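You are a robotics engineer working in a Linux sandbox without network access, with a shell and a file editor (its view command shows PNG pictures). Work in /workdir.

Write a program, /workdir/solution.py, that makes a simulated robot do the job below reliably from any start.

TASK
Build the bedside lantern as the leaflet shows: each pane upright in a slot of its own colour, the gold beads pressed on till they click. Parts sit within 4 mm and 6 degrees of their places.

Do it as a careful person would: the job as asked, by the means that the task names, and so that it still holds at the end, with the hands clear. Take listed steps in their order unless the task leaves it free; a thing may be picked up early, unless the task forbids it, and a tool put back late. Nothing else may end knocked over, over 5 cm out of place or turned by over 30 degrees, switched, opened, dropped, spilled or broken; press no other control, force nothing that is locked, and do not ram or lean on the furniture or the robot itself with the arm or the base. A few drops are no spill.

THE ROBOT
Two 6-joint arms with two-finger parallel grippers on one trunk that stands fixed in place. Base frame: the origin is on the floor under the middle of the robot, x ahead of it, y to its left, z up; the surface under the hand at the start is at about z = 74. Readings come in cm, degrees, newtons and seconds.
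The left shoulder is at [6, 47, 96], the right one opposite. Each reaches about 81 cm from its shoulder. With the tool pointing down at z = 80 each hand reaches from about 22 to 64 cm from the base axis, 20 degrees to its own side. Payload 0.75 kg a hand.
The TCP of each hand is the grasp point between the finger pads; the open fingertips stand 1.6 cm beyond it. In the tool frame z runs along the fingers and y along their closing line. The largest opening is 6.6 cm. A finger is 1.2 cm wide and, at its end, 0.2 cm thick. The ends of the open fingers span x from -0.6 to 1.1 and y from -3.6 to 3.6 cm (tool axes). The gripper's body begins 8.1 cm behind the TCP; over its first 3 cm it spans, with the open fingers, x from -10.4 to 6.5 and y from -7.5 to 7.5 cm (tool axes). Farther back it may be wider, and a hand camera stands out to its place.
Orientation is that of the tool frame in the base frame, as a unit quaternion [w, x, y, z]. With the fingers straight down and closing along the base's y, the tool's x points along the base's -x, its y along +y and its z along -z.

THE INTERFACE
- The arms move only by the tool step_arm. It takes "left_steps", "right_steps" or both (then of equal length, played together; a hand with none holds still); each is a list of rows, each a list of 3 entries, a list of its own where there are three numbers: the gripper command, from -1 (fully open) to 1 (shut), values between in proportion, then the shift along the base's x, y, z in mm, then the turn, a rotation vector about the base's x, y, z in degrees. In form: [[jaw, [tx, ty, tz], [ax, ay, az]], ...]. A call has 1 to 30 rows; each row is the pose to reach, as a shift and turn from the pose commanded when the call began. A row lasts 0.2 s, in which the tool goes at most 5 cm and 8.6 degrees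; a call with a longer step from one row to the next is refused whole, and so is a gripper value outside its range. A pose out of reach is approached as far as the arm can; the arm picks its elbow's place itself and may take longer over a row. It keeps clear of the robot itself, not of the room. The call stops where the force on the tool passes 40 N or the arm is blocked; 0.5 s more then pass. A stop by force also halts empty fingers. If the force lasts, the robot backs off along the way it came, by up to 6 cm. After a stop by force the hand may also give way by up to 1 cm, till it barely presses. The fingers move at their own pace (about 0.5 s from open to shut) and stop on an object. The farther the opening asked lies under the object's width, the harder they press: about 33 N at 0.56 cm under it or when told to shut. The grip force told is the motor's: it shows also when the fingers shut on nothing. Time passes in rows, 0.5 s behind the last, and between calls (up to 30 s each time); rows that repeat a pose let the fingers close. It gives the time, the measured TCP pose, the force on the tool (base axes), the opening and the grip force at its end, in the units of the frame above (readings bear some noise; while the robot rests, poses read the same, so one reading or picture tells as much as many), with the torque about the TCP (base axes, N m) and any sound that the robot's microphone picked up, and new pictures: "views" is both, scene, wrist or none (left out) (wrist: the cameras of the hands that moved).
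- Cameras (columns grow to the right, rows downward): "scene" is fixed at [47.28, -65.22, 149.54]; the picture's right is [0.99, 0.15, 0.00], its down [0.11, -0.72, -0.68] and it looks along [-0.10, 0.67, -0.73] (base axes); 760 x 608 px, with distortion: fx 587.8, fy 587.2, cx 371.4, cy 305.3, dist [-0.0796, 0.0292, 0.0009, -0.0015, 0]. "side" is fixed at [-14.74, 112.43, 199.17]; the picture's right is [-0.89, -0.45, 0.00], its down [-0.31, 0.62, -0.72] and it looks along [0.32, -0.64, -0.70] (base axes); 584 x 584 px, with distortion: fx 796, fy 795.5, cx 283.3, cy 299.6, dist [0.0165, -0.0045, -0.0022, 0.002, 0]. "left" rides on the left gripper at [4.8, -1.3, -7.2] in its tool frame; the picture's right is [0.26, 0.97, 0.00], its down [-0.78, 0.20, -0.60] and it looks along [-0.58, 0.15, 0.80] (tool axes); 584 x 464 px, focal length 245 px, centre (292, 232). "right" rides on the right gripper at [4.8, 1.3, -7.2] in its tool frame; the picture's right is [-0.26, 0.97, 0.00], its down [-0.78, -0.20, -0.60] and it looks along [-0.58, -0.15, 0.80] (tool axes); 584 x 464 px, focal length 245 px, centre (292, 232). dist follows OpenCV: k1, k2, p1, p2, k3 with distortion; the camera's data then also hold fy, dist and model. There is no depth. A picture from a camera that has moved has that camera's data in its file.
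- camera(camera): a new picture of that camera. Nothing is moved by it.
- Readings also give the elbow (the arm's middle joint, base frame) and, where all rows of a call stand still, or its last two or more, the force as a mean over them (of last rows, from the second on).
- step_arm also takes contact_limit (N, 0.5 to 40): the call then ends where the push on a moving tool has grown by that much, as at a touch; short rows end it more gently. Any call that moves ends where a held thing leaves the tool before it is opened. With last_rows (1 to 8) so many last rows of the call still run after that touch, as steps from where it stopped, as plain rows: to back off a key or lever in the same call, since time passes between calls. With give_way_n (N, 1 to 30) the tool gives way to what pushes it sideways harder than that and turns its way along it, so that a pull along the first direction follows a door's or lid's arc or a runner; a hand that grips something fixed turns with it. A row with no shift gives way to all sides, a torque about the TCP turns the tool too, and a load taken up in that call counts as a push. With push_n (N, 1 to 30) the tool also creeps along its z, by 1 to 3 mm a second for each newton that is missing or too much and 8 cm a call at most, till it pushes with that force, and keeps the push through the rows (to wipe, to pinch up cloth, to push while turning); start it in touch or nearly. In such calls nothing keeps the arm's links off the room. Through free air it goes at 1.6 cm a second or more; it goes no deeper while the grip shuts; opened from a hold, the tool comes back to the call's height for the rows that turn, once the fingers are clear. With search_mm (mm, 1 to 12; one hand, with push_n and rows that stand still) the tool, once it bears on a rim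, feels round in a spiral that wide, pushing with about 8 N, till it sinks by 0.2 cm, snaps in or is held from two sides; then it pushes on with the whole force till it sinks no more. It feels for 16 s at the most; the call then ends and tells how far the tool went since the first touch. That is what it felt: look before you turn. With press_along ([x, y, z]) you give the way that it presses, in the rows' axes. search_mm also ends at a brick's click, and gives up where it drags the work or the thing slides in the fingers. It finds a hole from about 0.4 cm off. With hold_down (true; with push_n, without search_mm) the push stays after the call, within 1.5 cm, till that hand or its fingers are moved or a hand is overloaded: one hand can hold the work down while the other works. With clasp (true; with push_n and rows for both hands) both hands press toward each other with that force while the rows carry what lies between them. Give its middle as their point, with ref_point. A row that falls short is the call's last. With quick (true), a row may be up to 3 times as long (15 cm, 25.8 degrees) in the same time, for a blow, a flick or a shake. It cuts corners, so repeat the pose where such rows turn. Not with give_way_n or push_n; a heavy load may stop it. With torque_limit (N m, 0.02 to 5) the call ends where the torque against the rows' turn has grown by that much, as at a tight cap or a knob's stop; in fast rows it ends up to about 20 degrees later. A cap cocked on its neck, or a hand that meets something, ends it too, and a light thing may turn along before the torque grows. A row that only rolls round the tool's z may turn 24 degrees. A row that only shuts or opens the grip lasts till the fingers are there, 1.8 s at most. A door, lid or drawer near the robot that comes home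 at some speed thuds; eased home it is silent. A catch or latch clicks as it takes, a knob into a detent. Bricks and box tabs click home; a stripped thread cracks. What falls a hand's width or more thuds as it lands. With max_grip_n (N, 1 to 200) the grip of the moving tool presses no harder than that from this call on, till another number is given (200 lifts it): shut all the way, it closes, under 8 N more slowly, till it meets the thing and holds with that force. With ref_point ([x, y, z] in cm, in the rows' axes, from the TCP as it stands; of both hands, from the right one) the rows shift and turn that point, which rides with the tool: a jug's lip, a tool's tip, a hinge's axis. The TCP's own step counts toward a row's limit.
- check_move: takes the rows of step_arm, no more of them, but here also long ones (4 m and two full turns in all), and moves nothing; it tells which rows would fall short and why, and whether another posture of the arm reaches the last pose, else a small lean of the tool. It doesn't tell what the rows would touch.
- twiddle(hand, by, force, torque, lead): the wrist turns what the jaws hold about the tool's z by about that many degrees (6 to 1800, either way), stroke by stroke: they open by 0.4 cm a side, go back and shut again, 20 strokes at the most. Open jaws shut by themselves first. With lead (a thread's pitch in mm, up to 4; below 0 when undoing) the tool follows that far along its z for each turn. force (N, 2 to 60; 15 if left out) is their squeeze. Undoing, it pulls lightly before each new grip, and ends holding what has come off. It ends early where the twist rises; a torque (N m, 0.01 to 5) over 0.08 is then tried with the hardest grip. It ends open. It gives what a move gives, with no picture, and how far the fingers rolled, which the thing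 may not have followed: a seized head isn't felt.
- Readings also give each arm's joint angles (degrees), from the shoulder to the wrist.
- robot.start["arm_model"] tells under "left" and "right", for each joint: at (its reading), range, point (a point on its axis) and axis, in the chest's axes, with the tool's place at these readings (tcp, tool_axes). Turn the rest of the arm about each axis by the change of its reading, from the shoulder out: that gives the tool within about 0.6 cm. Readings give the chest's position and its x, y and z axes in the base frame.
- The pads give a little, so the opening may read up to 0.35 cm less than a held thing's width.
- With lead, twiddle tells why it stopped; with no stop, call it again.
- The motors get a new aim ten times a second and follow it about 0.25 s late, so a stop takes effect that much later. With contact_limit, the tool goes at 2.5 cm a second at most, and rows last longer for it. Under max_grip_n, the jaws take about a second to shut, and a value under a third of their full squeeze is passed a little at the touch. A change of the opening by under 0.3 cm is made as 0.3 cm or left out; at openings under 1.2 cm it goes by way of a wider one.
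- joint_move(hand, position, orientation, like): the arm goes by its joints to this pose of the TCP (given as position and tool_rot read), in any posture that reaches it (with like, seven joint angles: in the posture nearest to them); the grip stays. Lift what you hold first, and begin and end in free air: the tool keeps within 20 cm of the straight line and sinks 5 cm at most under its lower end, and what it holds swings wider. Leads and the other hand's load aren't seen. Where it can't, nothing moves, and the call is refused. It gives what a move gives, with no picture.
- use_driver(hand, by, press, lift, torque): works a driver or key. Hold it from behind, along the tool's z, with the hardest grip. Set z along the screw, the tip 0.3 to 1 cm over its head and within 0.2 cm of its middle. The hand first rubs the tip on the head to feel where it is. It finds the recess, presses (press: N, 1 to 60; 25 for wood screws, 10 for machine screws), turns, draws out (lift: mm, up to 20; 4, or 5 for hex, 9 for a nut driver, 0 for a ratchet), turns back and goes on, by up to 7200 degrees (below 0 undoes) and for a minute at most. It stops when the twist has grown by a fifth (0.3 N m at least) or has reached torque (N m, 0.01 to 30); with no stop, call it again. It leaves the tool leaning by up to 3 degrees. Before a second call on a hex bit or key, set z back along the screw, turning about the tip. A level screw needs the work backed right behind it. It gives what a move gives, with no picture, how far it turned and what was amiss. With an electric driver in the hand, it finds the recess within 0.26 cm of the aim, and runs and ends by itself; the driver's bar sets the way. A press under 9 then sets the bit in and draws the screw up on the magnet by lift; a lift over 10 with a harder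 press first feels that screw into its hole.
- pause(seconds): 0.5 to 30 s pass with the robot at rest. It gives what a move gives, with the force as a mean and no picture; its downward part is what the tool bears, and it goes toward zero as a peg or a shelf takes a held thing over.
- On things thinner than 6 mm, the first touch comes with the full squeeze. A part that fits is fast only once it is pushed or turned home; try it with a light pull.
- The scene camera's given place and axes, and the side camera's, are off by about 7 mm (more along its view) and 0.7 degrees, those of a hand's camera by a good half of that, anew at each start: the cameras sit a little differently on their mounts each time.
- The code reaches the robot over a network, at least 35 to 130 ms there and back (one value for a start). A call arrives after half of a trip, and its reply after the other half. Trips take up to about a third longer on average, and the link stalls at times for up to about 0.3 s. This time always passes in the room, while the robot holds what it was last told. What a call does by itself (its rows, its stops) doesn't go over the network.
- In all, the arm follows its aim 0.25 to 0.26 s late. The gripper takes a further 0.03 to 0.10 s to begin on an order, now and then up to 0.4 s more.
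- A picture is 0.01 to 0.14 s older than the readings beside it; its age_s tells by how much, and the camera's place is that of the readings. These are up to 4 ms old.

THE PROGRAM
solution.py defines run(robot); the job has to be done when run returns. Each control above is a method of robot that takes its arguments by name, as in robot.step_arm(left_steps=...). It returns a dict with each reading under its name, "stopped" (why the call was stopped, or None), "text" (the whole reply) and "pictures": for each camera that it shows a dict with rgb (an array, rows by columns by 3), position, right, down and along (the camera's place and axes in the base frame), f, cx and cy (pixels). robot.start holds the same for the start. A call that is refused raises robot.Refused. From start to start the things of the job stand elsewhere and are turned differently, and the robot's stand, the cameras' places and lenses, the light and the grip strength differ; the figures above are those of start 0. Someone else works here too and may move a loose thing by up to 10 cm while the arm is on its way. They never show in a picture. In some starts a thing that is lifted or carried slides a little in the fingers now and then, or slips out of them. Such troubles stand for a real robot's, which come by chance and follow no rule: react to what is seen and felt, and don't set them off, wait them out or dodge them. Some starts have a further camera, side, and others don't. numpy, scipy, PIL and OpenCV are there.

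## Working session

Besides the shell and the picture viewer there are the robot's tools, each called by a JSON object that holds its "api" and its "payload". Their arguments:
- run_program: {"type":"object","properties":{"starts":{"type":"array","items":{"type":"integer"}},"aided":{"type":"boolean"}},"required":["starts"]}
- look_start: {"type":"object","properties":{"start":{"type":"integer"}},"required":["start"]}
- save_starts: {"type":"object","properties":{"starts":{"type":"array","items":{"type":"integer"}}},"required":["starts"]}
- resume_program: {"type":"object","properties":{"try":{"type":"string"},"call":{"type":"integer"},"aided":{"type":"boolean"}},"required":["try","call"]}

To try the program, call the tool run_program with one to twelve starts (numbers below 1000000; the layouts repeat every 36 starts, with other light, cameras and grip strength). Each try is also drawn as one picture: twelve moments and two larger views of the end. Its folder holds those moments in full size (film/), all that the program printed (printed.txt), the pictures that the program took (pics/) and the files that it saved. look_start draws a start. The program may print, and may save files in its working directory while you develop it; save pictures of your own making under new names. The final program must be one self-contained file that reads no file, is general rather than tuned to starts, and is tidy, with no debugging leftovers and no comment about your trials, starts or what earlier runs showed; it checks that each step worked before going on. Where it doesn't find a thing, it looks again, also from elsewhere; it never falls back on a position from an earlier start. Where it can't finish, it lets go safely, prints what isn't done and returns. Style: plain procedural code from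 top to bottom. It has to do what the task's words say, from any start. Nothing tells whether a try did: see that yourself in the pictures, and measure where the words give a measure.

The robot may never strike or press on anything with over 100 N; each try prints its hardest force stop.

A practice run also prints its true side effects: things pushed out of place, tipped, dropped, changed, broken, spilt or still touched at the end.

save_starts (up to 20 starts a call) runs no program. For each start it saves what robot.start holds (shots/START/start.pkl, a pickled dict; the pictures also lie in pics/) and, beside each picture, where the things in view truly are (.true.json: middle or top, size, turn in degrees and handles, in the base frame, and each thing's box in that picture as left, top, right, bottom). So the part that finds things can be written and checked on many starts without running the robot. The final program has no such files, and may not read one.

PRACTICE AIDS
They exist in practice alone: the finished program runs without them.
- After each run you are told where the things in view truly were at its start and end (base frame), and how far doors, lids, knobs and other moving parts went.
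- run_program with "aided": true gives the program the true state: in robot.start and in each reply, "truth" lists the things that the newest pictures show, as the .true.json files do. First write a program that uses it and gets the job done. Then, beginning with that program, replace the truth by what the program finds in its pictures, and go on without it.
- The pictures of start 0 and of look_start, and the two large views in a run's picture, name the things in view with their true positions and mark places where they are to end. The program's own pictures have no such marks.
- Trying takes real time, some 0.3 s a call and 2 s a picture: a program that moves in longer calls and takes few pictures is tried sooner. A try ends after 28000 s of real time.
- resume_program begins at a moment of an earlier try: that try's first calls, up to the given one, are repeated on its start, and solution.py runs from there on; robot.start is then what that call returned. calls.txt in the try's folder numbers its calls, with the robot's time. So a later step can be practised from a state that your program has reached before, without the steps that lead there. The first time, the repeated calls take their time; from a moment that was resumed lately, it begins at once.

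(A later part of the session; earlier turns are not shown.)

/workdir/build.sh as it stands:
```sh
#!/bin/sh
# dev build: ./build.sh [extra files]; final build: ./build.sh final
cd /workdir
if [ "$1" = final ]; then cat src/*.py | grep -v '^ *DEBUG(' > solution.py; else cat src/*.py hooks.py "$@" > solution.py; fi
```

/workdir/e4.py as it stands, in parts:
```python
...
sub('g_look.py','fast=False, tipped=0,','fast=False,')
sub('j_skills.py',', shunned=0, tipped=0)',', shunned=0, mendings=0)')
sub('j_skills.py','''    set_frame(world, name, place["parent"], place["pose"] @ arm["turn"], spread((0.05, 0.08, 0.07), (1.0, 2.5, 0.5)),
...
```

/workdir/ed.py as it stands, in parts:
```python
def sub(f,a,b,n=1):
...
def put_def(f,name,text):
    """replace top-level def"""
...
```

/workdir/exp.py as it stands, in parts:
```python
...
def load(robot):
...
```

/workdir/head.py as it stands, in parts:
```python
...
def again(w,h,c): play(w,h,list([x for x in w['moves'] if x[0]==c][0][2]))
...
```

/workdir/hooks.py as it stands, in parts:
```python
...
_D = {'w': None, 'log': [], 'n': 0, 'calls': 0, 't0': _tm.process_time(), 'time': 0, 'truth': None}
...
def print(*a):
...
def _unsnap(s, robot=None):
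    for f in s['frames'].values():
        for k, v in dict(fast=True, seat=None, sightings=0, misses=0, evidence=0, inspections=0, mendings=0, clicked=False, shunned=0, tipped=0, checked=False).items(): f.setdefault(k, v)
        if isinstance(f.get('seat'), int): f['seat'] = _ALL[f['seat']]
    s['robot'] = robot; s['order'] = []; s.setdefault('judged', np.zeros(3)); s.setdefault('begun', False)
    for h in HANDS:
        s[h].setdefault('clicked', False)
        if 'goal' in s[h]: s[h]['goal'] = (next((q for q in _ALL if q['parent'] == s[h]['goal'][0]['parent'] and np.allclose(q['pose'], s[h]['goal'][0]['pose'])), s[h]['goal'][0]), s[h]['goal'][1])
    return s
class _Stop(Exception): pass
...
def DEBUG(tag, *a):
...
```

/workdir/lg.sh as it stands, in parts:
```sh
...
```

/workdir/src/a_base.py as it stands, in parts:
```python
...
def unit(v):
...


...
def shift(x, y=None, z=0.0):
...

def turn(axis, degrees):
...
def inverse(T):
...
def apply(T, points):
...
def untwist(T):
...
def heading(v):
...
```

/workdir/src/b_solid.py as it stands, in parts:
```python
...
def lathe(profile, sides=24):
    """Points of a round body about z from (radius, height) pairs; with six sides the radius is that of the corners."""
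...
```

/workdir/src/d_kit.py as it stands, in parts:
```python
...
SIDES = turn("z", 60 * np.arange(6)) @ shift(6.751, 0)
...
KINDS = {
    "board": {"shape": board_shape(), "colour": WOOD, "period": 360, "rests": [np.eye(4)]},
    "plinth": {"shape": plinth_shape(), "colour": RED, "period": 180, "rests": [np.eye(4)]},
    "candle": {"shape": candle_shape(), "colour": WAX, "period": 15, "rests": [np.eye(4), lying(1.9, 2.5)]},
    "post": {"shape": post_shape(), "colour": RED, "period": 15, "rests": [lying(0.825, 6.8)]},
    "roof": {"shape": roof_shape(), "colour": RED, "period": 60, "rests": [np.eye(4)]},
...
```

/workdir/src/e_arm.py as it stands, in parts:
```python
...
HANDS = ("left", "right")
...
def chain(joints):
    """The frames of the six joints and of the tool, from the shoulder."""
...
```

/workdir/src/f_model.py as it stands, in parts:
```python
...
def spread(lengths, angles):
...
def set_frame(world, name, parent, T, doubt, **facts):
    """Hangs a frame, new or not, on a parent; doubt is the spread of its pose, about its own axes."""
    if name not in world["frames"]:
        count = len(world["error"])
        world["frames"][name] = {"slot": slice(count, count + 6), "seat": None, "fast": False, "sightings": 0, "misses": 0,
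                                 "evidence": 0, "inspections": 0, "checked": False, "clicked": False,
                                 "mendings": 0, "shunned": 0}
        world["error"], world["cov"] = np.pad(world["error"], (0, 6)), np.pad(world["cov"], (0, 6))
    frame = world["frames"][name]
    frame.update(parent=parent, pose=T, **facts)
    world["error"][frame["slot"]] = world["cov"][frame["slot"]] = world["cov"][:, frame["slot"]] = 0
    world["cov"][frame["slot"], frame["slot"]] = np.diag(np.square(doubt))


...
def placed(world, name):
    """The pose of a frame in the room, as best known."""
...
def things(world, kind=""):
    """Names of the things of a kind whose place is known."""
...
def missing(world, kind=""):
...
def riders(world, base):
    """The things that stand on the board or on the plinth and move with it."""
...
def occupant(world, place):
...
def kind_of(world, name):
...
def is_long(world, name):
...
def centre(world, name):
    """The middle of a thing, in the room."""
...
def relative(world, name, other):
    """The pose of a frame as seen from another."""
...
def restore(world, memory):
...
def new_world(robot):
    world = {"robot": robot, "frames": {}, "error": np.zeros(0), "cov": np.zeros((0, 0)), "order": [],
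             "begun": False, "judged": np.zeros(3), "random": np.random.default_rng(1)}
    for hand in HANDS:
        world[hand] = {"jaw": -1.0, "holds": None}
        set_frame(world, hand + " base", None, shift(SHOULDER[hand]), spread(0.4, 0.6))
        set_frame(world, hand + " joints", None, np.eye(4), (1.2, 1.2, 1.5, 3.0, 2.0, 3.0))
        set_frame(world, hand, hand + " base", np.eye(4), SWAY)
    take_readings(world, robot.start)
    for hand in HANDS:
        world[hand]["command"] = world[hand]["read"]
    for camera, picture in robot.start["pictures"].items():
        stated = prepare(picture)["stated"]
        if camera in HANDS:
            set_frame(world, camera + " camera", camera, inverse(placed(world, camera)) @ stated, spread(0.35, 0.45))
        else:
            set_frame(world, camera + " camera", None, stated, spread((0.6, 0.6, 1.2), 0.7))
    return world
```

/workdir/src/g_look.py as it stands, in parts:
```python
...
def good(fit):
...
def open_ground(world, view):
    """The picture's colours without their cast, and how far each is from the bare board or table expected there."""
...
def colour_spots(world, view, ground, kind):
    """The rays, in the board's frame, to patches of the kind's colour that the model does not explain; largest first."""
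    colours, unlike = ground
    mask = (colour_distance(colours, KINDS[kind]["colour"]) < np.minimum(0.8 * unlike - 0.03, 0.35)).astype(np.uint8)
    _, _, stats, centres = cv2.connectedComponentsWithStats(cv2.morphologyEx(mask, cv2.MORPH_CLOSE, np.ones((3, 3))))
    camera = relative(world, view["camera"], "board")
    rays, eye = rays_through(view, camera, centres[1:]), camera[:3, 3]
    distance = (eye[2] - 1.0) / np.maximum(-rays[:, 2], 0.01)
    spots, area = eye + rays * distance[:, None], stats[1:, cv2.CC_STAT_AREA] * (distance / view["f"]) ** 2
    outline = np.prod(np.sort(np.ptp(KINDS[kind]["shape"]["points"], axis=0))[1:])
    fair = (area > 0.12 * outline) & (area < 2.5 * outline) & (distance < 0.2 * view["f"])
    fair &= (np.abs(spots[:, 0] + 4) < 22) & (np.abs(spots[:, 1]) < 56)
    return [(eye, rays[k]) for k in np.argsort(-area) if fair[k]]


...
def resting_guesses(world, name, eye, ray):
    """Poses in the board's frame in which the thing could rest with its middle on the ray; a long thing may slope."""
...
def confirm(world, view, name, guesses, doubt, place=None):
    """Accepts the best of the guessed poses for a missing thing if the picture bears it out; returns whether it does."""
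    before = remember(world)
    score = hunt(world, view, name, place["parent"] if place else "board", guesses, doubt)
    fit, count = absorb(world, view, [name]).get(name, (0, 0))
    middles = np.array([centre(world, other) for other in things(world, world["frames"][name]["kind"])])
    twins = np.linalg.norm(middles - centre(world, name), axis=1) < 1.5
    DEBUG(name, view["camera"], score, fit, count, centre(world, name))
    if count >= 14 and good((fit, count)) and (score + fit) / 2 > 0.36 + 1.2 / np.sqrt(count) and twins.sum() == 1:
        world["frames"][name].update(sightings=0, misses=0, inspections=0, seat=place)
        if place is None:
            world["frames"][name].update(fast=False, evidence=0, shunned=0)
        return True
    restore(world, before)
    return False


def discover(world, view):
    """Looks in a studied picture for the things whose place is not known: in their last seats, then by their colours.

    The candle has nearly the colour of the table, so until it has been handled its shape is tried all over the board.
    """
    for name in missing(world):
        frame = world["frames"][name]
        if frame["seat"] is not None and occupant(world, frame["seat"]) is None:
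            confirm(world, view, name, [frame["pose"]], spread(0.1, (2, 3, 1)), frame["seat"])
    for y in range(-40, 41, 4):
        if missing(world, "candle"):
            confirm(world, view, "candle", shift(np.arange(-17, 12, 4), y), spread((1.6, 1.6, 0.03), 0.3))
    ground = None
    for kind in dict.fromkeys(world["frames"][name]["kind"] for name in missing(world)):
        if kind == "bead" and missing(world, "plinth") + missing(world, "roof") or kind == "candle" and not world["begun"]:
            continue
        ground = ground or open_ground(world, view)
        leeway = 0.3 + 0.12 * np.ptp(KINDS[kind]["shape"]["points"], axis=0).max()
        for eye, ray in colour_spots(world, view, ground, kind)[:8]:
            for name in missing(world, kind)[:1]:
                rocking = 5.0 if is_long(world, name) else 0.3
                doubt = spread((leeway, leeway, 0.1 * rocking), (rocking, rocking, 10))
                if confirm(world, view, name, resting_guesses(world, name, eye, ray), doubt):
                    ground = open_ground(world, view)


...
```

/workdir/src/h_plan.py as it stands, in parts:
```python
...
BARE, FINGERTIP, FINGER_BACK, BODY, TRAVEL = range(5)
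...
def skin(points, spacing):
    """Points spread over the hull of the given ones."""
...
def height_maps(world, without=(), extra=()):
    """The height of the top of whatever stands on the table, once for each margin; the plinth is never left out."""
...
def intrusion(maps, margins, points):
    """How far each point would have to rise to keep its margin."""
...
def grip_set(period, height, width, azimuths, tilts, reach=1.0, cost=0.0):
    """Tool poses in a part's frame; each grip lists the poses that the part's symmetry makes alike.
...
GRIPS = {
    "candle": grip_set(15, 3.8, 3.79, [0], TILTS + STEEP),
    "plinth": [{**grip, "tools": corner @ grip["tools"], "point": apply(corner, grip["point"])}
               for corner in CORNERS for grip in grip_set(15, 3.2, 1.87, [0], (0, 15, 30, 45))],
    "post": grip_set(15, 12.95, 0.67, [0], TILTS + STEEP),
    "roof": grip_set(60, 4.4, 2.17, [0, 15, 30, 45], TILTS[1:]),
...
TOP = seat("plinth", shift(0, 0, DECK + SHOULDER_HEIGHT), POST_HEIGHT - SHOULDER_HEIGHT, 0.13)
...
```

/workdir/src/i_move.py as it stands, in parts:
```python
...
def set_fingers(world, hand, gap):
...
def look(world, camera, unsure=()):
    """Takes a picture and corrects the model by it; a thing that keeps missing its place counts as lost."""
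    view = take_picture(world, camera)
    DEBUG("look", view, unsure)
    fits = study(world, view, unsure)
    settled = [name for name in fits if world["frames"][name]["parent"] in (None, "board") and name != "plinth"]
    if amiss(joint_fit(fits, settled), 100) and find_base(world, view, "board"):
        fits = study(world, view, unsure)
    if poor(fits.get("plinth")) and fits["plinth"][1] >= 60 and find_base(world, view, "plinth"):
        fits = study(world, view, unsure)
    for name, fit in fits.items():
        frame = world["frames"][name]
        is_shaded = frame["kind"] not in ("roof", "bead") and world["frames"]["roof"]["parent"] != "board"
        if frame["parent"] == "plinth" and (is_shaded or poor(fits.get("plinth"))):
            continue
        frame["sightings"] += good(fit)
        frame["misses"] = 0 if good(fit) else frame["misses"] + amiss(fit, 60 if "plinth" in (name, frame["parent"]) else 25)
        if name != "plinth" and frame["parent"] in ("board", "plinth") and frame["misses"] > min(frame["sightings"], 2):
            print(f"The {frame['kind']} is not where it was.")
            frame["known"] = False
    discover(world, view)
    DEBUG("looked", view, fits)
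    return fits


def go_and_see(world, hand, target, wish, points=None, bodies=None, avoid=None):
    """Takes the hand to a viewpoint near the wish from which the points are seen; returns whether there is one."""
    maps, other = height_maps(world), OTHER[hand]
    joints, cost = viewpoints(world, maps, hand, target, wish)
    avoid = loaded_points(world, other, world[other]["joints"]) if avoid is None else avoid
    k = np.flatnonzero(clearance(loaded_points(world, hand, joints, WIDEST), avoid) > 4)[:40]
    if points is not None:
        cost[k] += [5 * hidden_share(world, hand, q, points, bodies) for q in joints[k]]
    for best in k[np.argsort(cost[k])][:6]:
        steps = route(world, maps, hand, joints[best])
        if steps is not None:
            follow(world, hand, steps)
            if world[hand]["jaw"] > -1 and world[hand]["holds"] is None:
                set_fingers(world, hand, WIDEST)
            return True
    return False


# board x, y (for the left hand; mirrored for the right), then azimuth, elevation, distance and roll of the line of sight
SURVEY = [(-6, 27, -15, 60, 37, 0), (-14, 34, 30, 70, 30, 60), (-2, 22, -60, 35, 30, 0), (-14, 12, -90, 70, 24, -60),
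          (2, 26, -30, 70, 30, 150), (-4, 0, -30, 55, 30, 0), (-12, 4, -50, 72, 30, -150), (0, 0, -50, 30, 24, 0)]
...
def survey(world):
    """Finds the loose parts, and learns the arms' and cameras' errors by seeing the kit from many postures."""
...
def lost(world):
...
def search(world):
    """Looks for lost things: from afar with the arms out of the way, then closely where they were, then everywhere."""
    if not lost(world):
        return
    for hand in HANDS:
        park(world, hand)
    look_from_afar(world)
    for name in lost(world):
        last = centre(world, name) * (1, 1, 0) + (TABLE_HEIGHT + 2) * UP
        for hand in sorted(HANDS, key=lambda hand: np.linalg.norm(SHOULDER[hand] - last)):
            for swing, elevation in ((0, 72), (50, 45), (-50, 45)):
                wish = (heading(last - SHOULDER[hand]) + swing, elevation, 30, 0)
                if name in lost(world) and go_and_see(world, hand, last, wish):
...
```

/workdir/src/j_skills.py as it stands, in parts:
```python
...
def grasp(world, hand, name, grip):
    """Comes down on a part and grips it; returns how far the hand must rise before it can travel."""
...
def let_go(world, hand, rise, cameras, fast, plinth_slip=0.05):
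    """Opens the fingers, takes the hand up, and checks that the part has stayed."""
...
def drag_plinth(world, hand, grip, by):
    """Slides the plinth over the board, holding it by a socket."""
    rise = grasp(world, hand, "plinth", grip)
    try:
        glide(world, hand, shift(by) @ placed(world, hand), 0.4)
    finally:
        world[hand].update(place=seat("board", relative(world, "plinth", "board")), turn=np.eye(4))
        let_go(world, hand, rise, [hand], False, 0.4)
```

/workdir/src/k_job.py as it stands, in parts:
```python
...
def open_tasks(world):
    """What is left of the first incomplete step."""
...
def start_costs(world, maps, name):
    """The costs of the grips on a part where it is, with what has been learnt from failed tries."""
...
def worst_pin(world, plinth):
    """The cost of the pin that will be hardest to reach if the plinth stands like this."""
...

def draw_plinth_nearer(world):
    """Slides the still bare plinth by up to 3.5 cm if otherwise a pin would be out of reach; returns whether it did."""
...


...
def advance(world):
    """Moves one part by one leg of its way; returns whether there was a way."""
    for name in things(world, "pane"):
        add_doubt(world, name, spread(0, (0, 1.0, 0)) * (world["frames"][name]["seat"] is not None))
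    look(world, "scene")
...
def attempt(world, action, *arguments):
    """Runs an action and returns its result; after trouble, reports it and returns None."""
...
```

```bash
cd /workdir && cat ed.py
cat > tmp.py <<'E'
from ed import *
sub('g_look','''    """Accepts the best of the guessed poses for a missing thing if the picture bears it out; returns whether it does."""''',
 '''    """Accepts the best of the guessed poses for a thing if the picture bears it out, and then returns its fit."""''')
sub('g_look','''update(sightings=0, misses=0, inspections=0, seat=place)''','''update(sightings=0, misses=0, inspections=0, searches=0, seat=place)''')
sub('g_look','''        return True
    restore(world, before)
    return False


def discover''','''        return fit, count
    restore(world, before)
    return None


def find_on_ray(world, view, name, ray):
    """Tries all the ways in which a thing could rest on a ray from the camera; returns its fit if one is borne out."""
    leeway = 0.3 + 0.12 * np.ptp(kind_of(world, name)["shape"]["points"], axis=0).max()
    rocking = 5.0 if is_long(world, name) else 0.3
    guesses = resting_guesses(world, name, relative(world, view["camera"], "board")[:3, 3], ray)
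    return confirm(world, view, name, guesses, spread((leeway, leeway, 0.1 * rocking), (rocking, rocking, 10)))


def discover''')
sub('g_look','''        leeway = 0.3 + 0.12 * np.ptp(KINDS[kind]["shape"]["points"], axis=0).max()
        for eye, ray in colour_spots(world, view, ground, kind)[:8]:
            for name in missing(world, kind)[:1]:
                rocking = 5.0 if is_long(world, name) else 0.3
                doubt = spread((leeway, leeway, 0.1 * rocking), (rocking, rocking, 10))
                if confirm(world, view, name, resting_guesses(world, name, eye, ray), doubt):
                    ground = open_ground(world, view)
''','''        for ray in colour_spots(world, view, ground, kind)[:8]:
            if missing(world, kind) and find_on_ray(world, view, missing(world, kind)[0], ray):
                ground = open_ground(world, view)
''')
sub('g_look','''    return [(eye, rays[k]) for k in np.argsort(-area) if fair[k]]''','''    return [rays[k] for k in np.argsort(-area) if fair[k]]''')
sub('f_model','''"mendings": 0, "shunned": 0}''','''"mendings": 0, "searches": 0, "shunned": 0}''')
sub('f_model','''"judged": np.zeros(3)''','''"dragged": np.eye(4)''')
sub('i_move','''        frame["sightings"] += good(fit)
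''','''        is_loose = frame["parent"] == "board" and name != "plinth" and not (frame["seat"] and frame["seat"]["depth"])
        if is_loose and camera in HANDS and not good(fit) and fit[1] >= 30:
            sight = (centre(world, name) - placed(world, view["camera"])[:3, 3]) @ placed(world, "board")[:3, :3]
            fits[name] = fit = find_on_ray(world, view, name, unit(sight)) or fit
        frame["sightings"] += good(fit)
''')
sub('i_move','''    if not lost(world):
        return
''','''    if all(world["frames"][name]["searches"] >= 2 for name in lost(world)):
        return
    for name in lost(world):
        world["frames"][name]["searches"] += 1
''')
put_def('k_job','draw_plinth_nearer','''def dragged(plinth, grip, by):
    """The plinth's pose after a socket has been drawn along: it swivels in the fingers and trails behind."""
    socket = apply(plinth, grip["point"] * (1, 1, 0))
    lever = socket - plinth[:3, 3]
    return shift(socket + by) @ turn("z", np.degrees(np.cross(lever, by)[..., 2] / (lever @ lever + 41))) @ shift(-socket) @ plinth


def draw_plinth_nearer(world):
    """Slides and turns the still bare plinth a little if otherwise a pin would be out of reach; returns whether it did."""
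    plinth, frame = placed(world, "plinth"), world["frames"]["plinth"]
    if len(riders(world, "plinth")) > 1 or frame["mendings"] >= 3 or worst_pin(world, plinth) < 3.5:
        return False
    frame["mendings"] += 1
    costs, maps = start_costs(world, height_maps(world), "plinth"), height_maps(world)
    rim, options = skin(lathe([(9.75, 0.3), (9.75, 0.4)], 6), 0.5), []
    for k in np.flatnonzero(np.isfinite(costs.min(0)) & (costs.min(0) == np.repeat(costs.reshape(2, 6, -1).min((0, 2)), 4))):
        for by in apply(turn("z", np.arange(100, 261, 20)), [(1.5, 0, 0), (3, 0, 0), (4, 0, 0)]).reshape(-1, 3):
            way = dragged(plinth, GRIPS["plinth"][k], np.outer([0.3, 0.5, 0.7, 1], by))
            swept, total = apply(way, rim), untwist(world["dragged"] @ inverse(plinth) @ way[-1])
            is_beyond = np.max(apply(inverse(plinth), swept) @ SIDES[:, :3, 0].T, axis=-1) > 8.9
            if np.all(intrusion(maps, FINGERTIP, swept[is_beyond]) < 0) and np.linalg.norm(total[:3]) < 4 and abs(total[5]) < 20:
                cost = max(worst_pin(world, T) for T in way[-2:]) + 0.1 * costs[:, k].min()
                options.append((cost, HANDS[costs[:, k].argmin()], GRIPS["plinth"][k], by))
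    cost, hand, grip, by = min(options, key=lambda option: option[0], default=(np.inf, None, None, None))
    DEBUG("drag", worst_pin(world, plinth), by, cost)
    if cost >= worst_pin(world, plinth):
        return False
    drag_plinth(world, hand, grip, by)
    return True
''')
sub('j_skills','''    rise = grasp(world, hand, "plinth", grip)
''','''    start, rise = placed(world, "plinth"), grasp(world, hand, "plinth", grip)
''')
sub('j_skills','''        let_go(world, hand, rise, [hand], False, 0.4)''','''        let_go(world, hand, rise, [hand], False, 0.4)
    world["dragged"] = world["dragged"] @ inverse(start) @ placed(world, "plinth")''')
sub('k_job','''    for name in things(world, "pane"):
        add_doubt''','''    for name in things(world, "pane") if occupant(world, TOP) is None else []:
        add_doubt''')
put_def('k_job','build','''def start_afresh(world):
    """When no way is left: forgets what has failed, and surveys the kit again."""
    world["order"] = []
    for frame in world["frames"].values():
        frame.update(searches=0, inspections=0, shunned=0)
    survey(world)


def build(world):
    """Goes on leg by leg, and after trouble afresh from what is seen, until nothing more can be done."""
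    troubles = dead_ends = 0
    for _ in range(160):
        DEBUG("step", *(open_tasks(world) or [("check", None)])[0])
        moved = attempt(world, advance)
        troubles, dead_ends = troubles + (moved is None), dead_ends + (moved is False)
        if moved is None:
            attempt(world, back_off)
        if troubles > 20 or dead_ends > 2 or moved is False and not open_tasks(world):
            break
        if moved is False:
            attempt(world, start_afresh)
    for hand in HANDS:
        if world[hand]["holds"]:
            attempt(world, abandon, hand)
        attempt(world, park, hand)
''')
E
python3 tmp.py; sed -i "s/shunned=0, tipped=0/shunned=0, searches=0, tipped=0/; s/s.setdefault('judged', np.zeros(3))/s.setdefault('dragged', np.eye(4))/" hooks.py; grep -n "'drag'" hooks.py; cat src/a_base.py | sed -n 1,75p
```

```text
def sub(f,a,b,n=1):
    f='/workdir/src/'+f if '/' not in f else f
    s=open(f).read(); assert s.count(a)>=1,(f,a); assert n==0 or s.count(a)==1,('many',f,a); open(f,'w').write(s.replace(a,b))
def put_def(f,name,text):
    """replace top-level def"""
    import re
    f='/workdir/src/'+f; s=open(f).read(); m=re.search(r'^def %s\(.*?(?=^\S|\Z)'%name,s,re.S|re.M); assert m,name
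    tail=m.group(0)[len(m.group(0).rstrip('\n')):]
    open(f,'w').write(s[:m.start()]+(text.strip('\n')+tail if text.strip() else '')+s[m.end():])
83:    elif tag == 'drag': print(' drag', np.array(a[0]), *a[1:])
"""Builds the bedside lantern: candle, six panes, six posts, roof, six beads.

The program keeps a model of the kit and of its own arms, matches the model's edges to every picture it takes, and
plans each grip and each path in that model. Lengths are in cm, angles in degrees.
"""
import cv2
import numpy as np
from scipy.spatial import ConvexHull, cKDTree
from scipy.spatial.transform import Rotation

cv2.setNumThreads(1)

# ---------------------------------------------------------------- poses (4 x 4 matrices, or stacks of them)

UP = np.array([0.0, 0.0, 1.0])


def unit(v):
    return v / np.maximum(np.linalg.norm(v, axis=-1, keepdims=True), 1e-9)


def pose(axes, origin):
    T = np.zeros(np.broadcast_shapes(np.shape(axes)[:-2], np.shape(origin)[:-1]) + (4, 4))
    T[..., :3, :3], T[..., :3, 3], T[..., 3, 3] = axes, origin, 1
    return T


def shift(x, y=None, z=0.0):
    return pose(np.eye(3), x if y is None else np.stack(np.broadcast_arrays(x, y, z), axis=-1))


def turn(axis, degrees):
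    i, j = {"x": (1, 2), "y": (2, 0), "z": (0, 1)}[axis]
    T = shift(np.zeros(np.shape(degrees) + (3,)))
    T[..., i, i] = T[..., j, j] = np.cos(np.radians(degrees))
    T[..., j, i] = np.sin(np.radians(degrees))
    T[..., i, j] = -T[..., j, i]
    return T


def inverse(T):
    return pose(T[..., :3, :3].swapaxes(-1, -2), -(T[..., None, :3, 3] @ T[..., :3, :3])[..., 0, :])


def apply(T, points):
    origin = T[..., :3, 3] if np.ndim(points) == 1 else T[..., None, :3, 3]
    return np.asarray(points, float) @ T[..., :3, :3].swapaxes(-1, -2) + origin


def twist(v):
    """Pose from a shift and a rotation vector."""
    v = np.array(v, float)
    return pose(Rotation.from_rotvec(v[..., 3:], degrees=True).as_matrix(), v[..., :3])


def untwist(T):
    return np.concatenate([T[..., :3, 3], Rotation.from_matrix(T[..., :3, :3]).as_rotvec(degrees=True)], axis=-1)


def carry_over(T):
    """Matrix that takes a small twist in the frame T to the same motion in T's parent frame."""
    axes = T[:3, :3]
    return np.block([[axes, np.radians(np.cross(T[:3, 3], axes.T).T)], [np.zeros((3, 3)), axes]])


def heading(v):
    return np.degrees(np.arctan2(v[..., 1], v[..., 0]))


def wrap(degrees, period=360.0):
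    return (degrees + period / 2) % period - period / 2


def angle_between(a, b):
    return np.degrees(np.arccos(np.clip(unit(a) @ unit(b), -1, 1)))Traceback (most recent call last):
  File "/workdir/tmp.py", line 2, in <module>
    sub('g_look','''    """Accepts the best of the guessed poses for a missing thing if the picture bears it out; returns whether it does."""''',
    ~~~^^^^^^^^^^^^^^^^^^^^^^^^^^^^^^^^^^^^^^^^^^^^^^^^^^^^^^^^^^^^^^^^^^^^^^^^^^^^^^^^^^^^^^^^^^^^^^^^^^^^^^^^^^^^^^^^^^^^^^^^^^^^^^^^^^^^^^^^^^
     '''    """Accepts the best of the guessed poses for a thing if the picture bears it out, and then returns its fit."""''')
     ^^^^^^^^^^^^^^^^^^^^^^^^^^^^^^^^^^^^^^^^^^^^^^^^^^^^^^^^^^^^^^^^^^^^^^^^^^^^^^^^^^^^^^^^^^^^^^^^^^^^^^^^^^^^^^^^^^^^^^^^^
  File "/workdir/ed.py", line 3, in sub
    s=open(f).read(); assert s.count(a)>=1,(f,a); assert n==0 or s.count(a)==1,('many',f,a); open(f,'w').write(s.replace(a,b))
      ~~~~^^^
FileNotFoundError: [Errno 2] No such file or directory: '/workdir/src/g_look'
```

```bash
cd /workdir && export OMP_NUM_THREADS=1 OPENBLAS_NUM_THREADS=1 && python3 - <<'E'
s=open('ed.py').read()
s=s.replace("def sub(f,a,b,n=1):\n","def sub(f,a,b,n=1):\n    f+='.py'*(not f.endswith('.py'))\n").replace("    import re\n","    import re\n    f+='.py'*(not f.endswith('.py'))\n")
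open('ed.py','w').write(s)
s=open('tmp.py').read()
s=s.replace("np.flatnonzero(np.isfinite(costs.min(0)) & (costs.min(0) == np.repeat(costs.reshape(2, 6, -1).min((0, 2)), 4)))","np.flatnonzero(np.isfinite(costs.min(0)))")
s+='''
sub('h_plan','grip_set(15, 3.2, 1.87, [0], (0, 15, 30, 45))','grip_set(15, 3.2, 1.87, [0], [35])')
'''
open('tmp.py','w').write(s)
E
python3 tmp.py; grep -n angle_between src/*.py; cat dall.sh; cat > w98.py <<'E'
from lib import *
import lib,time
exec(open('hooks.py').read().split('def DEBUG')[0],lib.__dict__); lib._D['dry']=True
lib.DEBUG=lambda *a:print(*a)
lib.drag_plinth=lambda w,h,g,by:print(h,heading(placed(w,'plinth')[:3,:3]@g['point']),by,untwist(inverse(placed(w,'plinth'))@dragged(placed(w,'plinth'),g,by)))
for c in (45,64):
    w=lib._unsnap(pickle.load(open(f'runs/051_start98/dbg/step{c:04d}.pkl','rb')))
    t=time.time(); draw_plinth_nearer(w); print(time.time()-t)
for f in sorted(glob.glob('runs/04*/dbg/step004[0-9].pkl')+glob.glob('runs/051*/dbg/step004[0-9].pkl')+glob.glob('runs/02[01]*/dbg/step004[0-9].pkl')):
    try:
        w=lib._unsnap(pickle.load(open(f,'rb'))); print(f.split('/')[1],round(worst_pin(w,placed(w,'plinth')),1),end='; ')
    except Exception as e: pass
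E
python3 w98.py
```

```text
src/a_base.py:74:def angle_between(a, b):
export OMP_NUM_THREADS=1 OPENBLAS_NUM_THREADS=1
mkdir -p /tmp/dry; echo "$@" | tr ' ' '\n' | xargs -P2 -I{} sh -c 'python3 dry.py {} > /tmp/dry/{}.txt 2>&1'
for n in "$@"; do python3 - $n <<'PY'
import sys,re
n=sys.argv[1]; t=open(f'/tmp/dry/{n}.txt').read()
P=re.findall(r' plan (\w+)\s?\d? cost (\S+) (\w)\w+ width (\S+) tilt (\S+) -> (\S+)',t)
hard=' '.join(f"{k[:2]}{h}{ti}{'e' if w=='2.37' else ''}:{float(c):.0f}>{d[:6]}" for k,c,h,w,ti,d in P if float(c)>3)
print(n,len(P),'trouble',t.count('Trouble'),re.findall(r'Not done.*|Error.*',t),re.findall(r'END t=\d+',t),hard[:150],re.findall(r'drag (.*)',t))
PY
done
drag inf [-3.06  2.57  0.  ] 2.6310497755500517
right -176.83147940260844 [-3.06  2.57  0.  ] [  1.11   3.09   0.    -0.02   0.01 -12.  ]
7.566470384597778
drag 18.907009067220702 [-3.06  2.57  0.  ] 2.38311599091463
right -172.35416614334014 [-3.06  2.57  0.  ] [  1.21   2.89   0.01   0.05   0.01 -12.99]
5.119129419326782
020_start40 0.1; 020_start43 0.2; 020_start45 0.1; 020_start46 0.2; 020_start62 18.3; 020_start71 inf; 021_start38 0.9; 021_start39 0.1; 021_start41 0.1; 021_start42 0.0; 021_start44 0.0; 021_start47 0.4; 021_start48 0.2; 021_start49 0.4; 021_start51 0.3; 021_start52 2.0; 040_start42 0.0; 042_start50 0.1; 042_start53 0.0; 042_start54 0.0; 042_start55 0.2; 042_start56 0.0; 042_start57 0.6; 042_start58 0.2; 042_start59 1.6; 042_start60 1.7; 042_start61 0.2; 042_start63 1.5; 042_start78 0.0; 051_start64 1.8; 051_start65 0.1; 051_start66 1.6; 051_start67 0.0; 051_start68 0.2; 051_start69 0.1; 051_start70 0.3; 051_start72 0.1; 051_start73 0.1; 051_start74 0.9; 051_start79 0.2; 051_start98 inf; 
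```

```bash
cd /workdir && python3 - <<'E'
from ed import *
put_def('a_base','angle_between','')
s=open('src/a_base.py').read().rstrip('\n')+'\n'; open('src/a_base.py','w').write(s)
E
cat resume.py; N=30 W=110 sh lg.sh 051_start72 | grep -v "^$" | sed 's/| lean[^|]*//g'
```

```text
# python3 resume.py RUN CALL [limit] : builds solution.py that goes on from dbg/step<CALL>.pkl
import sys,base64,zlib,os
run,call=sys.argv[1],int(sys.argv[2])
b=base64.b64encode(zlib.compress(open(f'runs/{run}/dbg/step{call:04d}.pkl','rb').read())).decode()
open('x.py','w').write(f'''
import base64,zlib
_D['calls']={call}; _D['limit']={int(sys.argv[3]) if len(sys.argv)>3 else 2500}
def new_world(robot): return _unsnap(_pk.loads(zlib.decompress(base64.b64decode("{b}"))),robot)
def survey(world): pass
def find_board(world): return True
''')
os.system('./build.sh x.py')
  (x1)
#46 candle ring | inspect bead 2 right | inspect bead 4 left | plan candle 0.16 right 3.79 tilt 30 -> ring
#80 blue pane slot0 | plan pane 3 1.57 left 5.63 tilt 45 -> slot0 |The blue pane met the rim; aiming again. |T
#133 orange pane slot1 | plan pane 4 3.85 left 5.63 tilt 45 -> slot5
#168 orange pane slot1 | rescue bead 2 later 16.8 now 17.0 way 24.0 | plan pane 5 0.51 left 0.52 tilt 45 -> sl
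#208 orange pane slot1 | plan pane 2 0.22 left 0.52 tilt 15 -> slot2 |The green pane met the rim; aiming again
#267 orange pane slot1 | plan pane 1 0.30 left 0.52 tilt 30 -> slot3
  (x1)
#345 post socket0 | plan post 0 0.78 right 0.67 tilt 52 -> socket5
#381 post socket0 | rescue bead 2 later 16.8 now 17.0 way 24.0 | plan post 1 0.36 left 0.67 tilt 45 -> socket1
#420 post socket0 | plan post 2 0.43 right 0.67 tilt 45 -> socket2
#459 post socket0 | rescue bead 2 later 16.8 now 17.3 way 25.9 | plan post 4 3.34 right 0.67 tilt 15 -> stand1
#494 post socket0 | rescue bead 2 later 16.8 now 17.0 way 24.2 | plan post 4 0.24 left 0.67 tilt 45 -> socket0
#538 post socket3 | rescue bead 2 later 16.8 now 18.6 way 26.5 | plan post 3 0.12 right 0.67 tilt 30 -> socket
#600 post socket3 | rescue bead 2 later 16.8 now 17.5 way 24.7 | plan post 5 0.13 right 0.67 tilt 30 -> socket
#636 roof top | rescue bead 2 later 16.8 now 16.8 way 20.4 | plan roof 0.31 right 2.17 tilt 45 -> top
#671 bead pin0 | plan bead 1 4.74 left 1.75 tilt 52 -> spare[-18. -14.   0.]
#697 bead pin0 | plan bead 1 0.46 right 1.75 tilt 45 -> pin5 |   #735 step_arm: heard: snap
#740 bead pin0 | plan bead 4 0.60 left 1.75 tilt 52 -> pin3 |   #777 step_arm: heard: snap
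  (x2)
#868 bead pin2 | plan bead 0 8.50 left 2.37 tilt -180 -> spare[-5. 28.  1.]
#896 bead pin2 | plan bead 0 0.48 left 1.75 tilt 52 -> pin2 |   #932 step_arm: heard: snap
#937 bead pin4 | plan bead 2 1.85 right 1.75 tilt -45 -> pin4 |Trouble: the bead is not where it was.
#947 bead pin4 | inspect bead 2 right | plan bead 2 1.85 right 1.75 tilt -45 -> pin4 |   #990 step_arm: heard:
#995 check None |The lantern is built. |END t=1458 calls=1001
```

```bash
cd /workdir && cat > drop.py <<'E'

_follow=follow; _cnt={}; _D['limit']=1500
def follow(world,hand,steps):
    name=world[hand]['holds']
    if name and len(steps)>12 and np.linalg.norm((chain(steps[-1])[6]-world[hand]['read'])[:2,3])>10:
        k=name.split()[0]; _cnt[k]=_cnt.get(k,0)+1
        if (k,_cnt[k]) in DROPS:
            rng=np.random.default_rng(int(abs(world[hand]['joints'][0])*1000)); n=int(len(steps)*rng.uniform(.05,.6))+1
            _follow(world,hand,steps[:n]); set_fingers(world,hand,min(world[hand]['gap']+.7,6.6)); set_fingers(world,hand,0)
            print(' DROPPED',name,placed(world,hand)[:3,3]); steps=steps[n:]
    _follow(world,hand,steps)
_adv=advance
def advance(world):
    if open_tasks(world)[0][0]=='roof': _pk.dump(_D['log'], open('dbg/moves.pkl', 'wb')); raise _Stop()
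    return _adv(world)
DROPS={('pane',2),('post',2)}
E
./build.sh drop.py
```

```text
(no output)
```

{"api": "run_program", "payload": {"starts": [0,1,9,14,17,18], "aided": true}}

```text
start 0: the program ran to its end; ended at 1013 s after 542 calls; force stops 0; side effects: none; picture: runs/052_start0/film.png
truly, at the start (base frame, cm): lantern plinth middle [51.5, 3.0, 76.5], turned -90.0 degrees; electric candle middle [55.8, -11.8, 78.0], turned 30.0 degrees; lantern post middle [38.5, -12.0, 81.7], turned -90.0 degrees; lantern post middle [38.5, -16.4, 81.7], turned -90.0 degrees; lantern post middle [38.5, -20.8, 81.7], turned -90.0 degrees; lantern post middle [38.5, -25.2, 81.7], turned -90.0 degrees; lantern post middle [38.5, -29.6, 81.7], turned -90.0 degrees; lantern post middle [38.5, -34.0, 81.7], turned -90.0 degrees; green pane middle [41.8, 39.0, 80.4], turned -90.0 degrees; blue pane middle [41.8, 30.0, 80.4], turned -90.0 degrees; orange pane middle [41.8, 21.0, 80.4], turned -90.0 degrees; green pane middle [56.8, 30.0, 80.4], turned -90.0 degrees; blue pane middle [56.8, 21.0, 80.4], turned -90.0 degrees; orange pane middle [56.8, 39.0, 80.4], turned -90.0 degrees; lantern roof middle [56.7, -28.8, 77.4], turned -178.0 degrees; gold bead middle [32.6, 23.6, 75.4], turned 2.0 degrees
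truly, at the end (base frame, cm): lantern plinth middle [51.5, 3.0, 76.5], turned -90.0 degrees; electric candle middle [51.4, 3.0, 80.0], turned 41.0 degrees; lantern post middle [38.5, -12.0, 81.7], turned -90.0 degrees; lantern post middle [38.5, -16.4, 81.7], turned -90.0 degrees; lantern post middle [38.5, -20.8, 81.7], turned -90.0 degrees; lantern post middle [38.5, -25.2, 81.7], turned -90.0 degrees; lantern post middle [38.5, -29.6, 81.7], turned -90.0 degrees; lantern post middle [38.5, -34.0, 81.7], turned -90.0 degrees; green pane middle [54.9, -2.9, 82.4], turned 30.0 degrees; blue pane middle [44.8, 2.9, 82.4], turned -90.0 degrees; orange pane middle [54.9, 8.8, 82.4], turned -30.0 degrees; green pane middle [58.4, 36.4, 76.1], turned 174.0 degrees; blue pane middle [58.2, 3.0, 82.4], turned -90.0 degrees; orange pane middle [48.2, -2.9, 82.4], turned -30.0 degrees; lantern roof middle [56.7, -28.8, 77.4], turned -178.0 degrees; gold bead middle [32.6, 23.6, 75.4], turned 2.0 degrees
Not done: green pane, post, post, post, post, post, post, roof, bead, bead, bead, bead, bead, bead.
END t=1013 cpu=62 calls=542

start 1: the program ran to its end; ended at 1291 s after 774 calls; force stops 0; side effects: none; picture: runs/052_start1/film.png
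truly, at the start (base frame, cm): lantern plinth middle [51.0, 3.6, 76.5], turned -91.0 degrees; electric candle middle [54.7, -15.4, 78.0], turned 102.0 degrees; lantern post middle [37.7, -11.1, 81.7], turned -91.0 degrees; lantern post middle [37.6, -15.5, 81.7], turned -91.0 degrees; lantern post middle [37.6, -19.9, 81.7], turned -91.0 degrees; lantern post middle [37.5, -24.3, 81.7], turned -91.0 degrees; lantern post middle [37.4, -28.7, 81.7], turned -91.0 degrees; lantern post middle [37.3, -33.1, 81.7], turned -91.0 degrees; green pane middle [42.0, 39.8, 80.4], turned -91.0 degrees; blue pane middle [41.8, 30.8, 80.4], turned -91.0 degrees; orange pane middle [41.7, 21.8, 80.4], turned -91.0 degrees; green pane middle [56.8, 30.5, 80.4], turned -91.0 degrees; blue pane middle [56.6, 21.5, 80.4], turned -91.0 degrees; orange pane middle [57.0, 39.5, 80.4], turned -91.0 degrees; lantern roof middle [55.6, -29.9, 77.4], turned 94.0 degrees; gold bead middle [47.4, 25.4, 75.4], turned -65.0 degrees
truly, at the end (base frame, cm): lantern plinth middle [51.0, 3.6, 76.5], turned -91.0 degrees; electric candle middle [51.0, 3.6, 80.0], turned 132.0 degrees; lantern post middle [57.7, -0.4, 83.7], turned -16.0 degrees; lantern post middle [47.2, -20.4, 75.4], turned -3.0 degrees; lantern post middle [51.2, 11.4, 83.7], turned -1.0 degrees; lantern post middle [44.4, 7.7, 83.7], turned -14.0 degrees; lantern post middle [50.9, -4.2, 83.7], turned -1.0 degrees; lantern post middle [57.9, 7.4, 83.7], turned -45.0 degrees; green pane middle [47.8, 9.6, 82.4], turned 29.0 degrees; blue pane middle [44.2, 3.8, 82.4], turned -91.0 degrees; orange pane middle [47.5, -2.2, 82.4], turned 149.0 degrees; green pane middle [54.3, -2.2, 82.4], turned -151.0 degrees; blue pane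 middle [57.8, 3.5, 82.4], turned -91.0 degrees; orange pane middle [54.5, 9.5, 82.4], turned -31.0 degrees; lantern roof middle [55.6, -29.9, 77.4], turned 94.0 degrees; gold bead middle [47.4, 25.4, 75.4], turned -65.0 degrees
Not done: post, roof, bead, bead, bead, bead, bead, bead.
END t=1291 cpu=59 calls=774

start 9: the program ran to its end; ended at 1138 s after 780 calls; force stops 0; side effects: none; picture: runs/052_start9/film.png
truly, at the start (base frame, cm): lantern plinth middle [46.3, -2.1, 76.5], turned -89.0 degrees; electric candle middle [51.7, -17.3, 78.0], turned 9.0 degrees; lantern post middle [33.4, -17.2, 81.7], turned -89.0 degrees; lantern post middle [33.5, -21.6, 81.7], turned -89.0 degrees; lantern post middle [33.5, -26.0, 81.7], turned -89.0 degrees; lantern post middle [33.6, -30.4, 81.7], turned -89.0 degrees; lantern post middle [33.6, -34.8, 81.7], turned -89.0 degrees; lantern post middle [33.7, -39.2, 81.7], turned -89.0 degrees; green pane middle [36.2, 33.9, 80.4], turned -89.0 degrees; blue pane middle [36.3, 24.9, 80.4], turned -89.0 degrees; orange pane middle [36.4, 15.9, 80.4], turned -89.0 degrees; green pane middle [51.3, 25.0, 80.4], turned -89.0 degrees; blue pane middle [51.4, 16.0, 80.4], turned -89.0 degrees; orange pane middle [51.2, 34.0, 80.4], turned -89.0 degrees; lantern roof middle [48.7, -37.6, 77.4], turned 48.0 degrees; gold bead middle [26.7, -2.4, 75.4], turned 88.0 degrees
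truly, at the end (base frame, cm): lantern plinth middle [46.3, -2.1, 76.5], turned -89.0 degrees; electric candle middle [46.3, -2.1, 80.0], turned -66.0 degrees; lantern post middle [33.5, -17.2, 81.7], turned -89.0 degrees; lantern post middle [33.5, -21.6, 81.7], turned -89.0 degrees; lantern post middle [33.5, -26.0, 81.7], turned -89.0 degrees; lantern post middle [33.6, -30.4, 81.7], turned -89.0 degrees; lantern post middle [33.6, -34.8, 81.7], turned -89.0 degrees; lantern post middle [33.7, -39.2, 81.7], turned -89.0 degrees; green pane middle [49.7, -7.9, 82.4], turned -150.0 degrees; blue pane middle [39.6, -2.1, 82.4], turned -89.0 degrees; orange pane middle [43.0, -8.0, 82.4], turned 151.0 degrees; green pane middle [54.0, 8.8, 76.5], turned -44.0 degrees; blue pane middle [53.1, -2.0, 82.4], turned -89.0 degrees; orange pane middle [49.6, 3.8, 82.4], turned -29.0 degrees; lantern roof middle [48.8, -37.6, 77.4], turned 48.0 degrees; gold bead middle [26.7, -2.4, 75.4], turned 88.0 degrees
Not done: green pane, post, post, post, post, post, post, roof, bead, bead, bead, bead, bead, bead.
END t=1138 cpu=60 calls=780

start 14: the program ran to its end; ended at 808 s after 438 calls; force stops 0; side effects: none; picture: runs/052_start14/film.png
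truly, at the start (base frame, cm): lantern plinth middle [46.5, 3.0, 76.5], turned -90.0 degrees; electric candle middle [49.4, -10.6, 78.0], turned -77.0 degrees; lantern post middle [33.5, -12.0, 81.7], turned -90.0 degrees; lantern post middle [33.5, -16.4, 81.7], turned -90.0 degrees; lantern post middle [33.5, -20.8, 81.7], turned -90.0 degrees; lantern post middle [33.5, -25.2, 81.7], turned -90.0 degrees; lantern post middle [33.5, -29.6, 81.7], turned -90.0 degrees; lantern post middle [33.5, -34.0, 81.7], turned -90.0 degrees; green pane middle [36.8, 39.0, 80.4], turned -90.0 degrees; blue pane middle [36.8, 30.0, 80.4], turned -90.0 degrees; orange pane middle [36.8, 21.0, 80.4], turned -90.0 degrees; green pane middle [51.8, 30.0, 80.4], turned -90.0 degrees; blue pane middle [51.8, 21.0, 80.4], turned -90.0 degrees; orange pane middle [51.8, 39.0, 80.4], turned -90.0 degrees; lantern roof middle [50.9, -31.2, 77.4], turned -159.0 degrees; gold bead middle [41.3, 32.3, 75.4], turned 70.0 degrees
truly, at the end (base frame, cm): lantern plinth middle [46.5, 3.0, 76.5], turned -90.0 degrees; electric candle middle [46.6, 3.0, 80.0], turned -136.0 degrees; lantern post middle [33.5, -12.0, 81.7], turned -90.0 degrees; lantern post middle [33.5, -16.4, 81.7], turned -90.0 degrees; lantern post middle [33.5, -20.8, 81.7], turned -90.0 degrees; lantern post middle [33.5, -25.2, 81.7], turned -90.0 degrees; lantern post middle [33.5, -29.6, 81.7], turned -90.0 degrees; lantern post middle [33.5, -34.0, 81.7], turned -90.0 degrees; green pane middle [43.1, 8.9, 82.4], turned 30.0 degrees; blue pane middle [39.8, 3.0, 82.4], turned -90.0 degrees; orange pane middle [43.1, -2.8, 82.4], turned -30.0 degrees; green pane middle [49.9, -2.9, 82.4], turned -150.0 degrees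; blue pane middle [53.3, 3.0, 82.4], turned -90.0 degrees; orange pane middle [57.2, 16.7, 75.4], turned -138.0 degrees; lantern roof middle [50.9, -31.2, 77.4], turned -159.0 degrees; gold bead middle [41.3, 32.3, 75.4], turned 70.0 degrees
Not done: orange pane, post, post, post, post, post, post, roof, bead, bead, bead, bead, bead, bead.
END t=808 cpu=35 calls=438

start 17: the program ran to its end; ended at 1409 s after 693 calls; force stops 0; side effects: none; picture: runs/052_start17/film.png
truly, at the start (base frame, cm): lantern plinth middle [46.5, 8.0, 76.5], turned -90.0 degrees; electric candle middle [52.4, -7.5, 78.0], turned 25.0 degrees; lantern post middle [33.5, -7.0, 81.7], turned -90.0 degrees; lantern post middle [33.5, -11.4, 81.7], turned -90.0 degrees; lantern post middle [33.5, -15.8, 81.7], turned -90.0 degrees; lantern post middle [33.5, -20.2, 81.7], turned -90.0 degrees; lantern post middle [33.5, -24.6, 81.7], turned -90.0 degrees; lantern post middle [33.5, -29.0, 81.7], turned -90.0 degrees; green pane middle [36.8, 44.0, 80.4], turned -90.0 degrees; blue pane middle [36.8, 35.0, 80.4], turned -90.0 degrees; orange pane middle [36.8, 26.0, 80.4], turned -90.0 degrees; green pane middle [51.8, 35.0, 80.4], turned -90.0 degrees; blue pane middle [51.8, 26.0, 80.4], turned -90.0 degrees; orange pane middle [51.8, 44.0, 80.4], turned -90.0 degrees; lantern roof middle [49.9, -26.8, 77.4], turned 124.0 degrees; gold bead middle [46.6, -8.0, 75.4], turned -76.0 degrees
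truly, at the end (base frame, cm): lantern plinth middle [46.5, 8.0, 76.5], turned -90.0 degrees; electric candle middle [46.5, 7.9, 80.0], turned 100.0 degrees; lantern post middle [33.5, -7.0, 81.7], turned -90.0 degrees; lantern post middle [33.5, -11.4, 81.7], turned -90.0 degrees; lantern post middle [33.5, -15.8, 81.7], turned -90.0 degrees; lantern post middle [33.5, -20.2, 81.7], turned -90.0 degrees; lantern post middle [33.5, -24.6, 81.7], turned -90.0 degrees; lantern post middle [33.5, -29.0, 81.7], turned -90.0 degrees; green pane middle [43.1, 13.8, 82.4], turned 30.0 degrees; blue pane middle [39.8, 8.0, 82.4], turned -90.0 degrees; orange pane middle [43.1, 2.2, 82.4], turned -30.0 degrees; green pane middle [49.9, 2.2, 82.4], turned -150.0 degrees; blue pane middle [53.2, 8.0, 82.4], turned -90.0 degrees; orange pane middle [51.5, 42.9, 80.4], turned -90.0 degrees; lantern roof middle [49.9, -26.8, 77.4], turned 124.0 degrees; gold bead middle [46.6, -8.0, 75.4], turned -76.0 degrees
Not done: orange pane, post, post, post, post, post, post, roof, bead, bead, bead, bead, bead, bead.
END t=1409 cpu=112 calls=693

start 18: the program ran to its end; ended at 1076 s after 551 calls; force stops 0; side effects: none; picture: runs/052_start18/film.png
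truly, at the start (base frame, cm): lantern plinth middle [45.8, -1.1, 76.5], turned -92.0 degrees; electric candle middle [51.7, -20.7, 78.0], turned -60.0 degrees; lantern post middle [32.3, -15.7, 81.7], turned -92.0 degrees; lantern post middle [32.2, -20.1, 81.7], turned -92.0 degrees; lantern post middle [32.0, -24.5, 81.7], turned -92.0 degrees; lantern post middle [31.9, -28.9, 81.7], turned -92.0 degrees; lantern post middle [31.8, -33.3, 81.7], turned -92.0 degrees; lantern post middle [31.6, -37.7, 81.7], turned -92.0 degrees; green pane middle [37.2, 35.2, 80.4], turned -92.0 degrees; blue pane middle [36.9, 26.2, 80.4], turned -92.0 degrees; orange pane middle [36.6, 17.2, 80.4], turned -92.0 degrees; green pane middle [51.9, 25.7, 80.4], turned -92.0 degrees; blue pane middle [51.6, 16.7, 80.4], turned -92.0 degrees; orange pane middle [52.2, 34.7, 80.4], turned -92.0 degrees; lantern roof middle [49.5, -40.2, 77.4], turned 69.0 degrees; gold bead middle [27.5, -13.2, 75.4], turned -61.0 degrees
truly, at the end (base frame, cm): lantern plinth middle [45.8, -1.1, 76.5], turned -92.0 degrees; electric candle middle [45.9, -1.0, 80.0], turned -45.0 degrees; lantern post middle [32.3, -15.7, 81.7], turned -92.0 degrees; lantern post middle [32.2, -20.1, 81.7], turned -92.0 degrees; lantern post middle [32.0, -24.5, 81.7], turned -92.0 degrees; lantern post middle [31.9, -28.9, 81.7], turned -92.0 degrees; lantern post middle [31.8, -33.3, 81.7], turned -92.0 degrees; lantern post middle [31.6, -37.7, 81.7], turned -92.0 degrees; green pane middle [42.6, 4.9, 82.4], turned 28.0 degrees; blue pane middle [39.0, -0.9, 82.4], turned -92.0 degrees; orange pane middle [36.1, 1.6, 76.7], turned 180.0 degrees; green pane middle [49.0, -7.0, 82.4], turned -152.0 degrees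; blue pane middle [52.5, -1.3, 82.4], turned -92.0 degrees; orange pane middle [42.2, -6.8, 82.4], turned -32.0 degrees; lantern roof middle [49.5, -40.2, 77.4], turned 69.0 degrees; gold bead middle [27.5, -13.2, 75.4], turned -61.0 degrees
Not done: orange pane, post, post, post, post, post, post, roof, bead, bead, bead, bead, bead, bead.
END t=1076 cpu=63 calls=551
```

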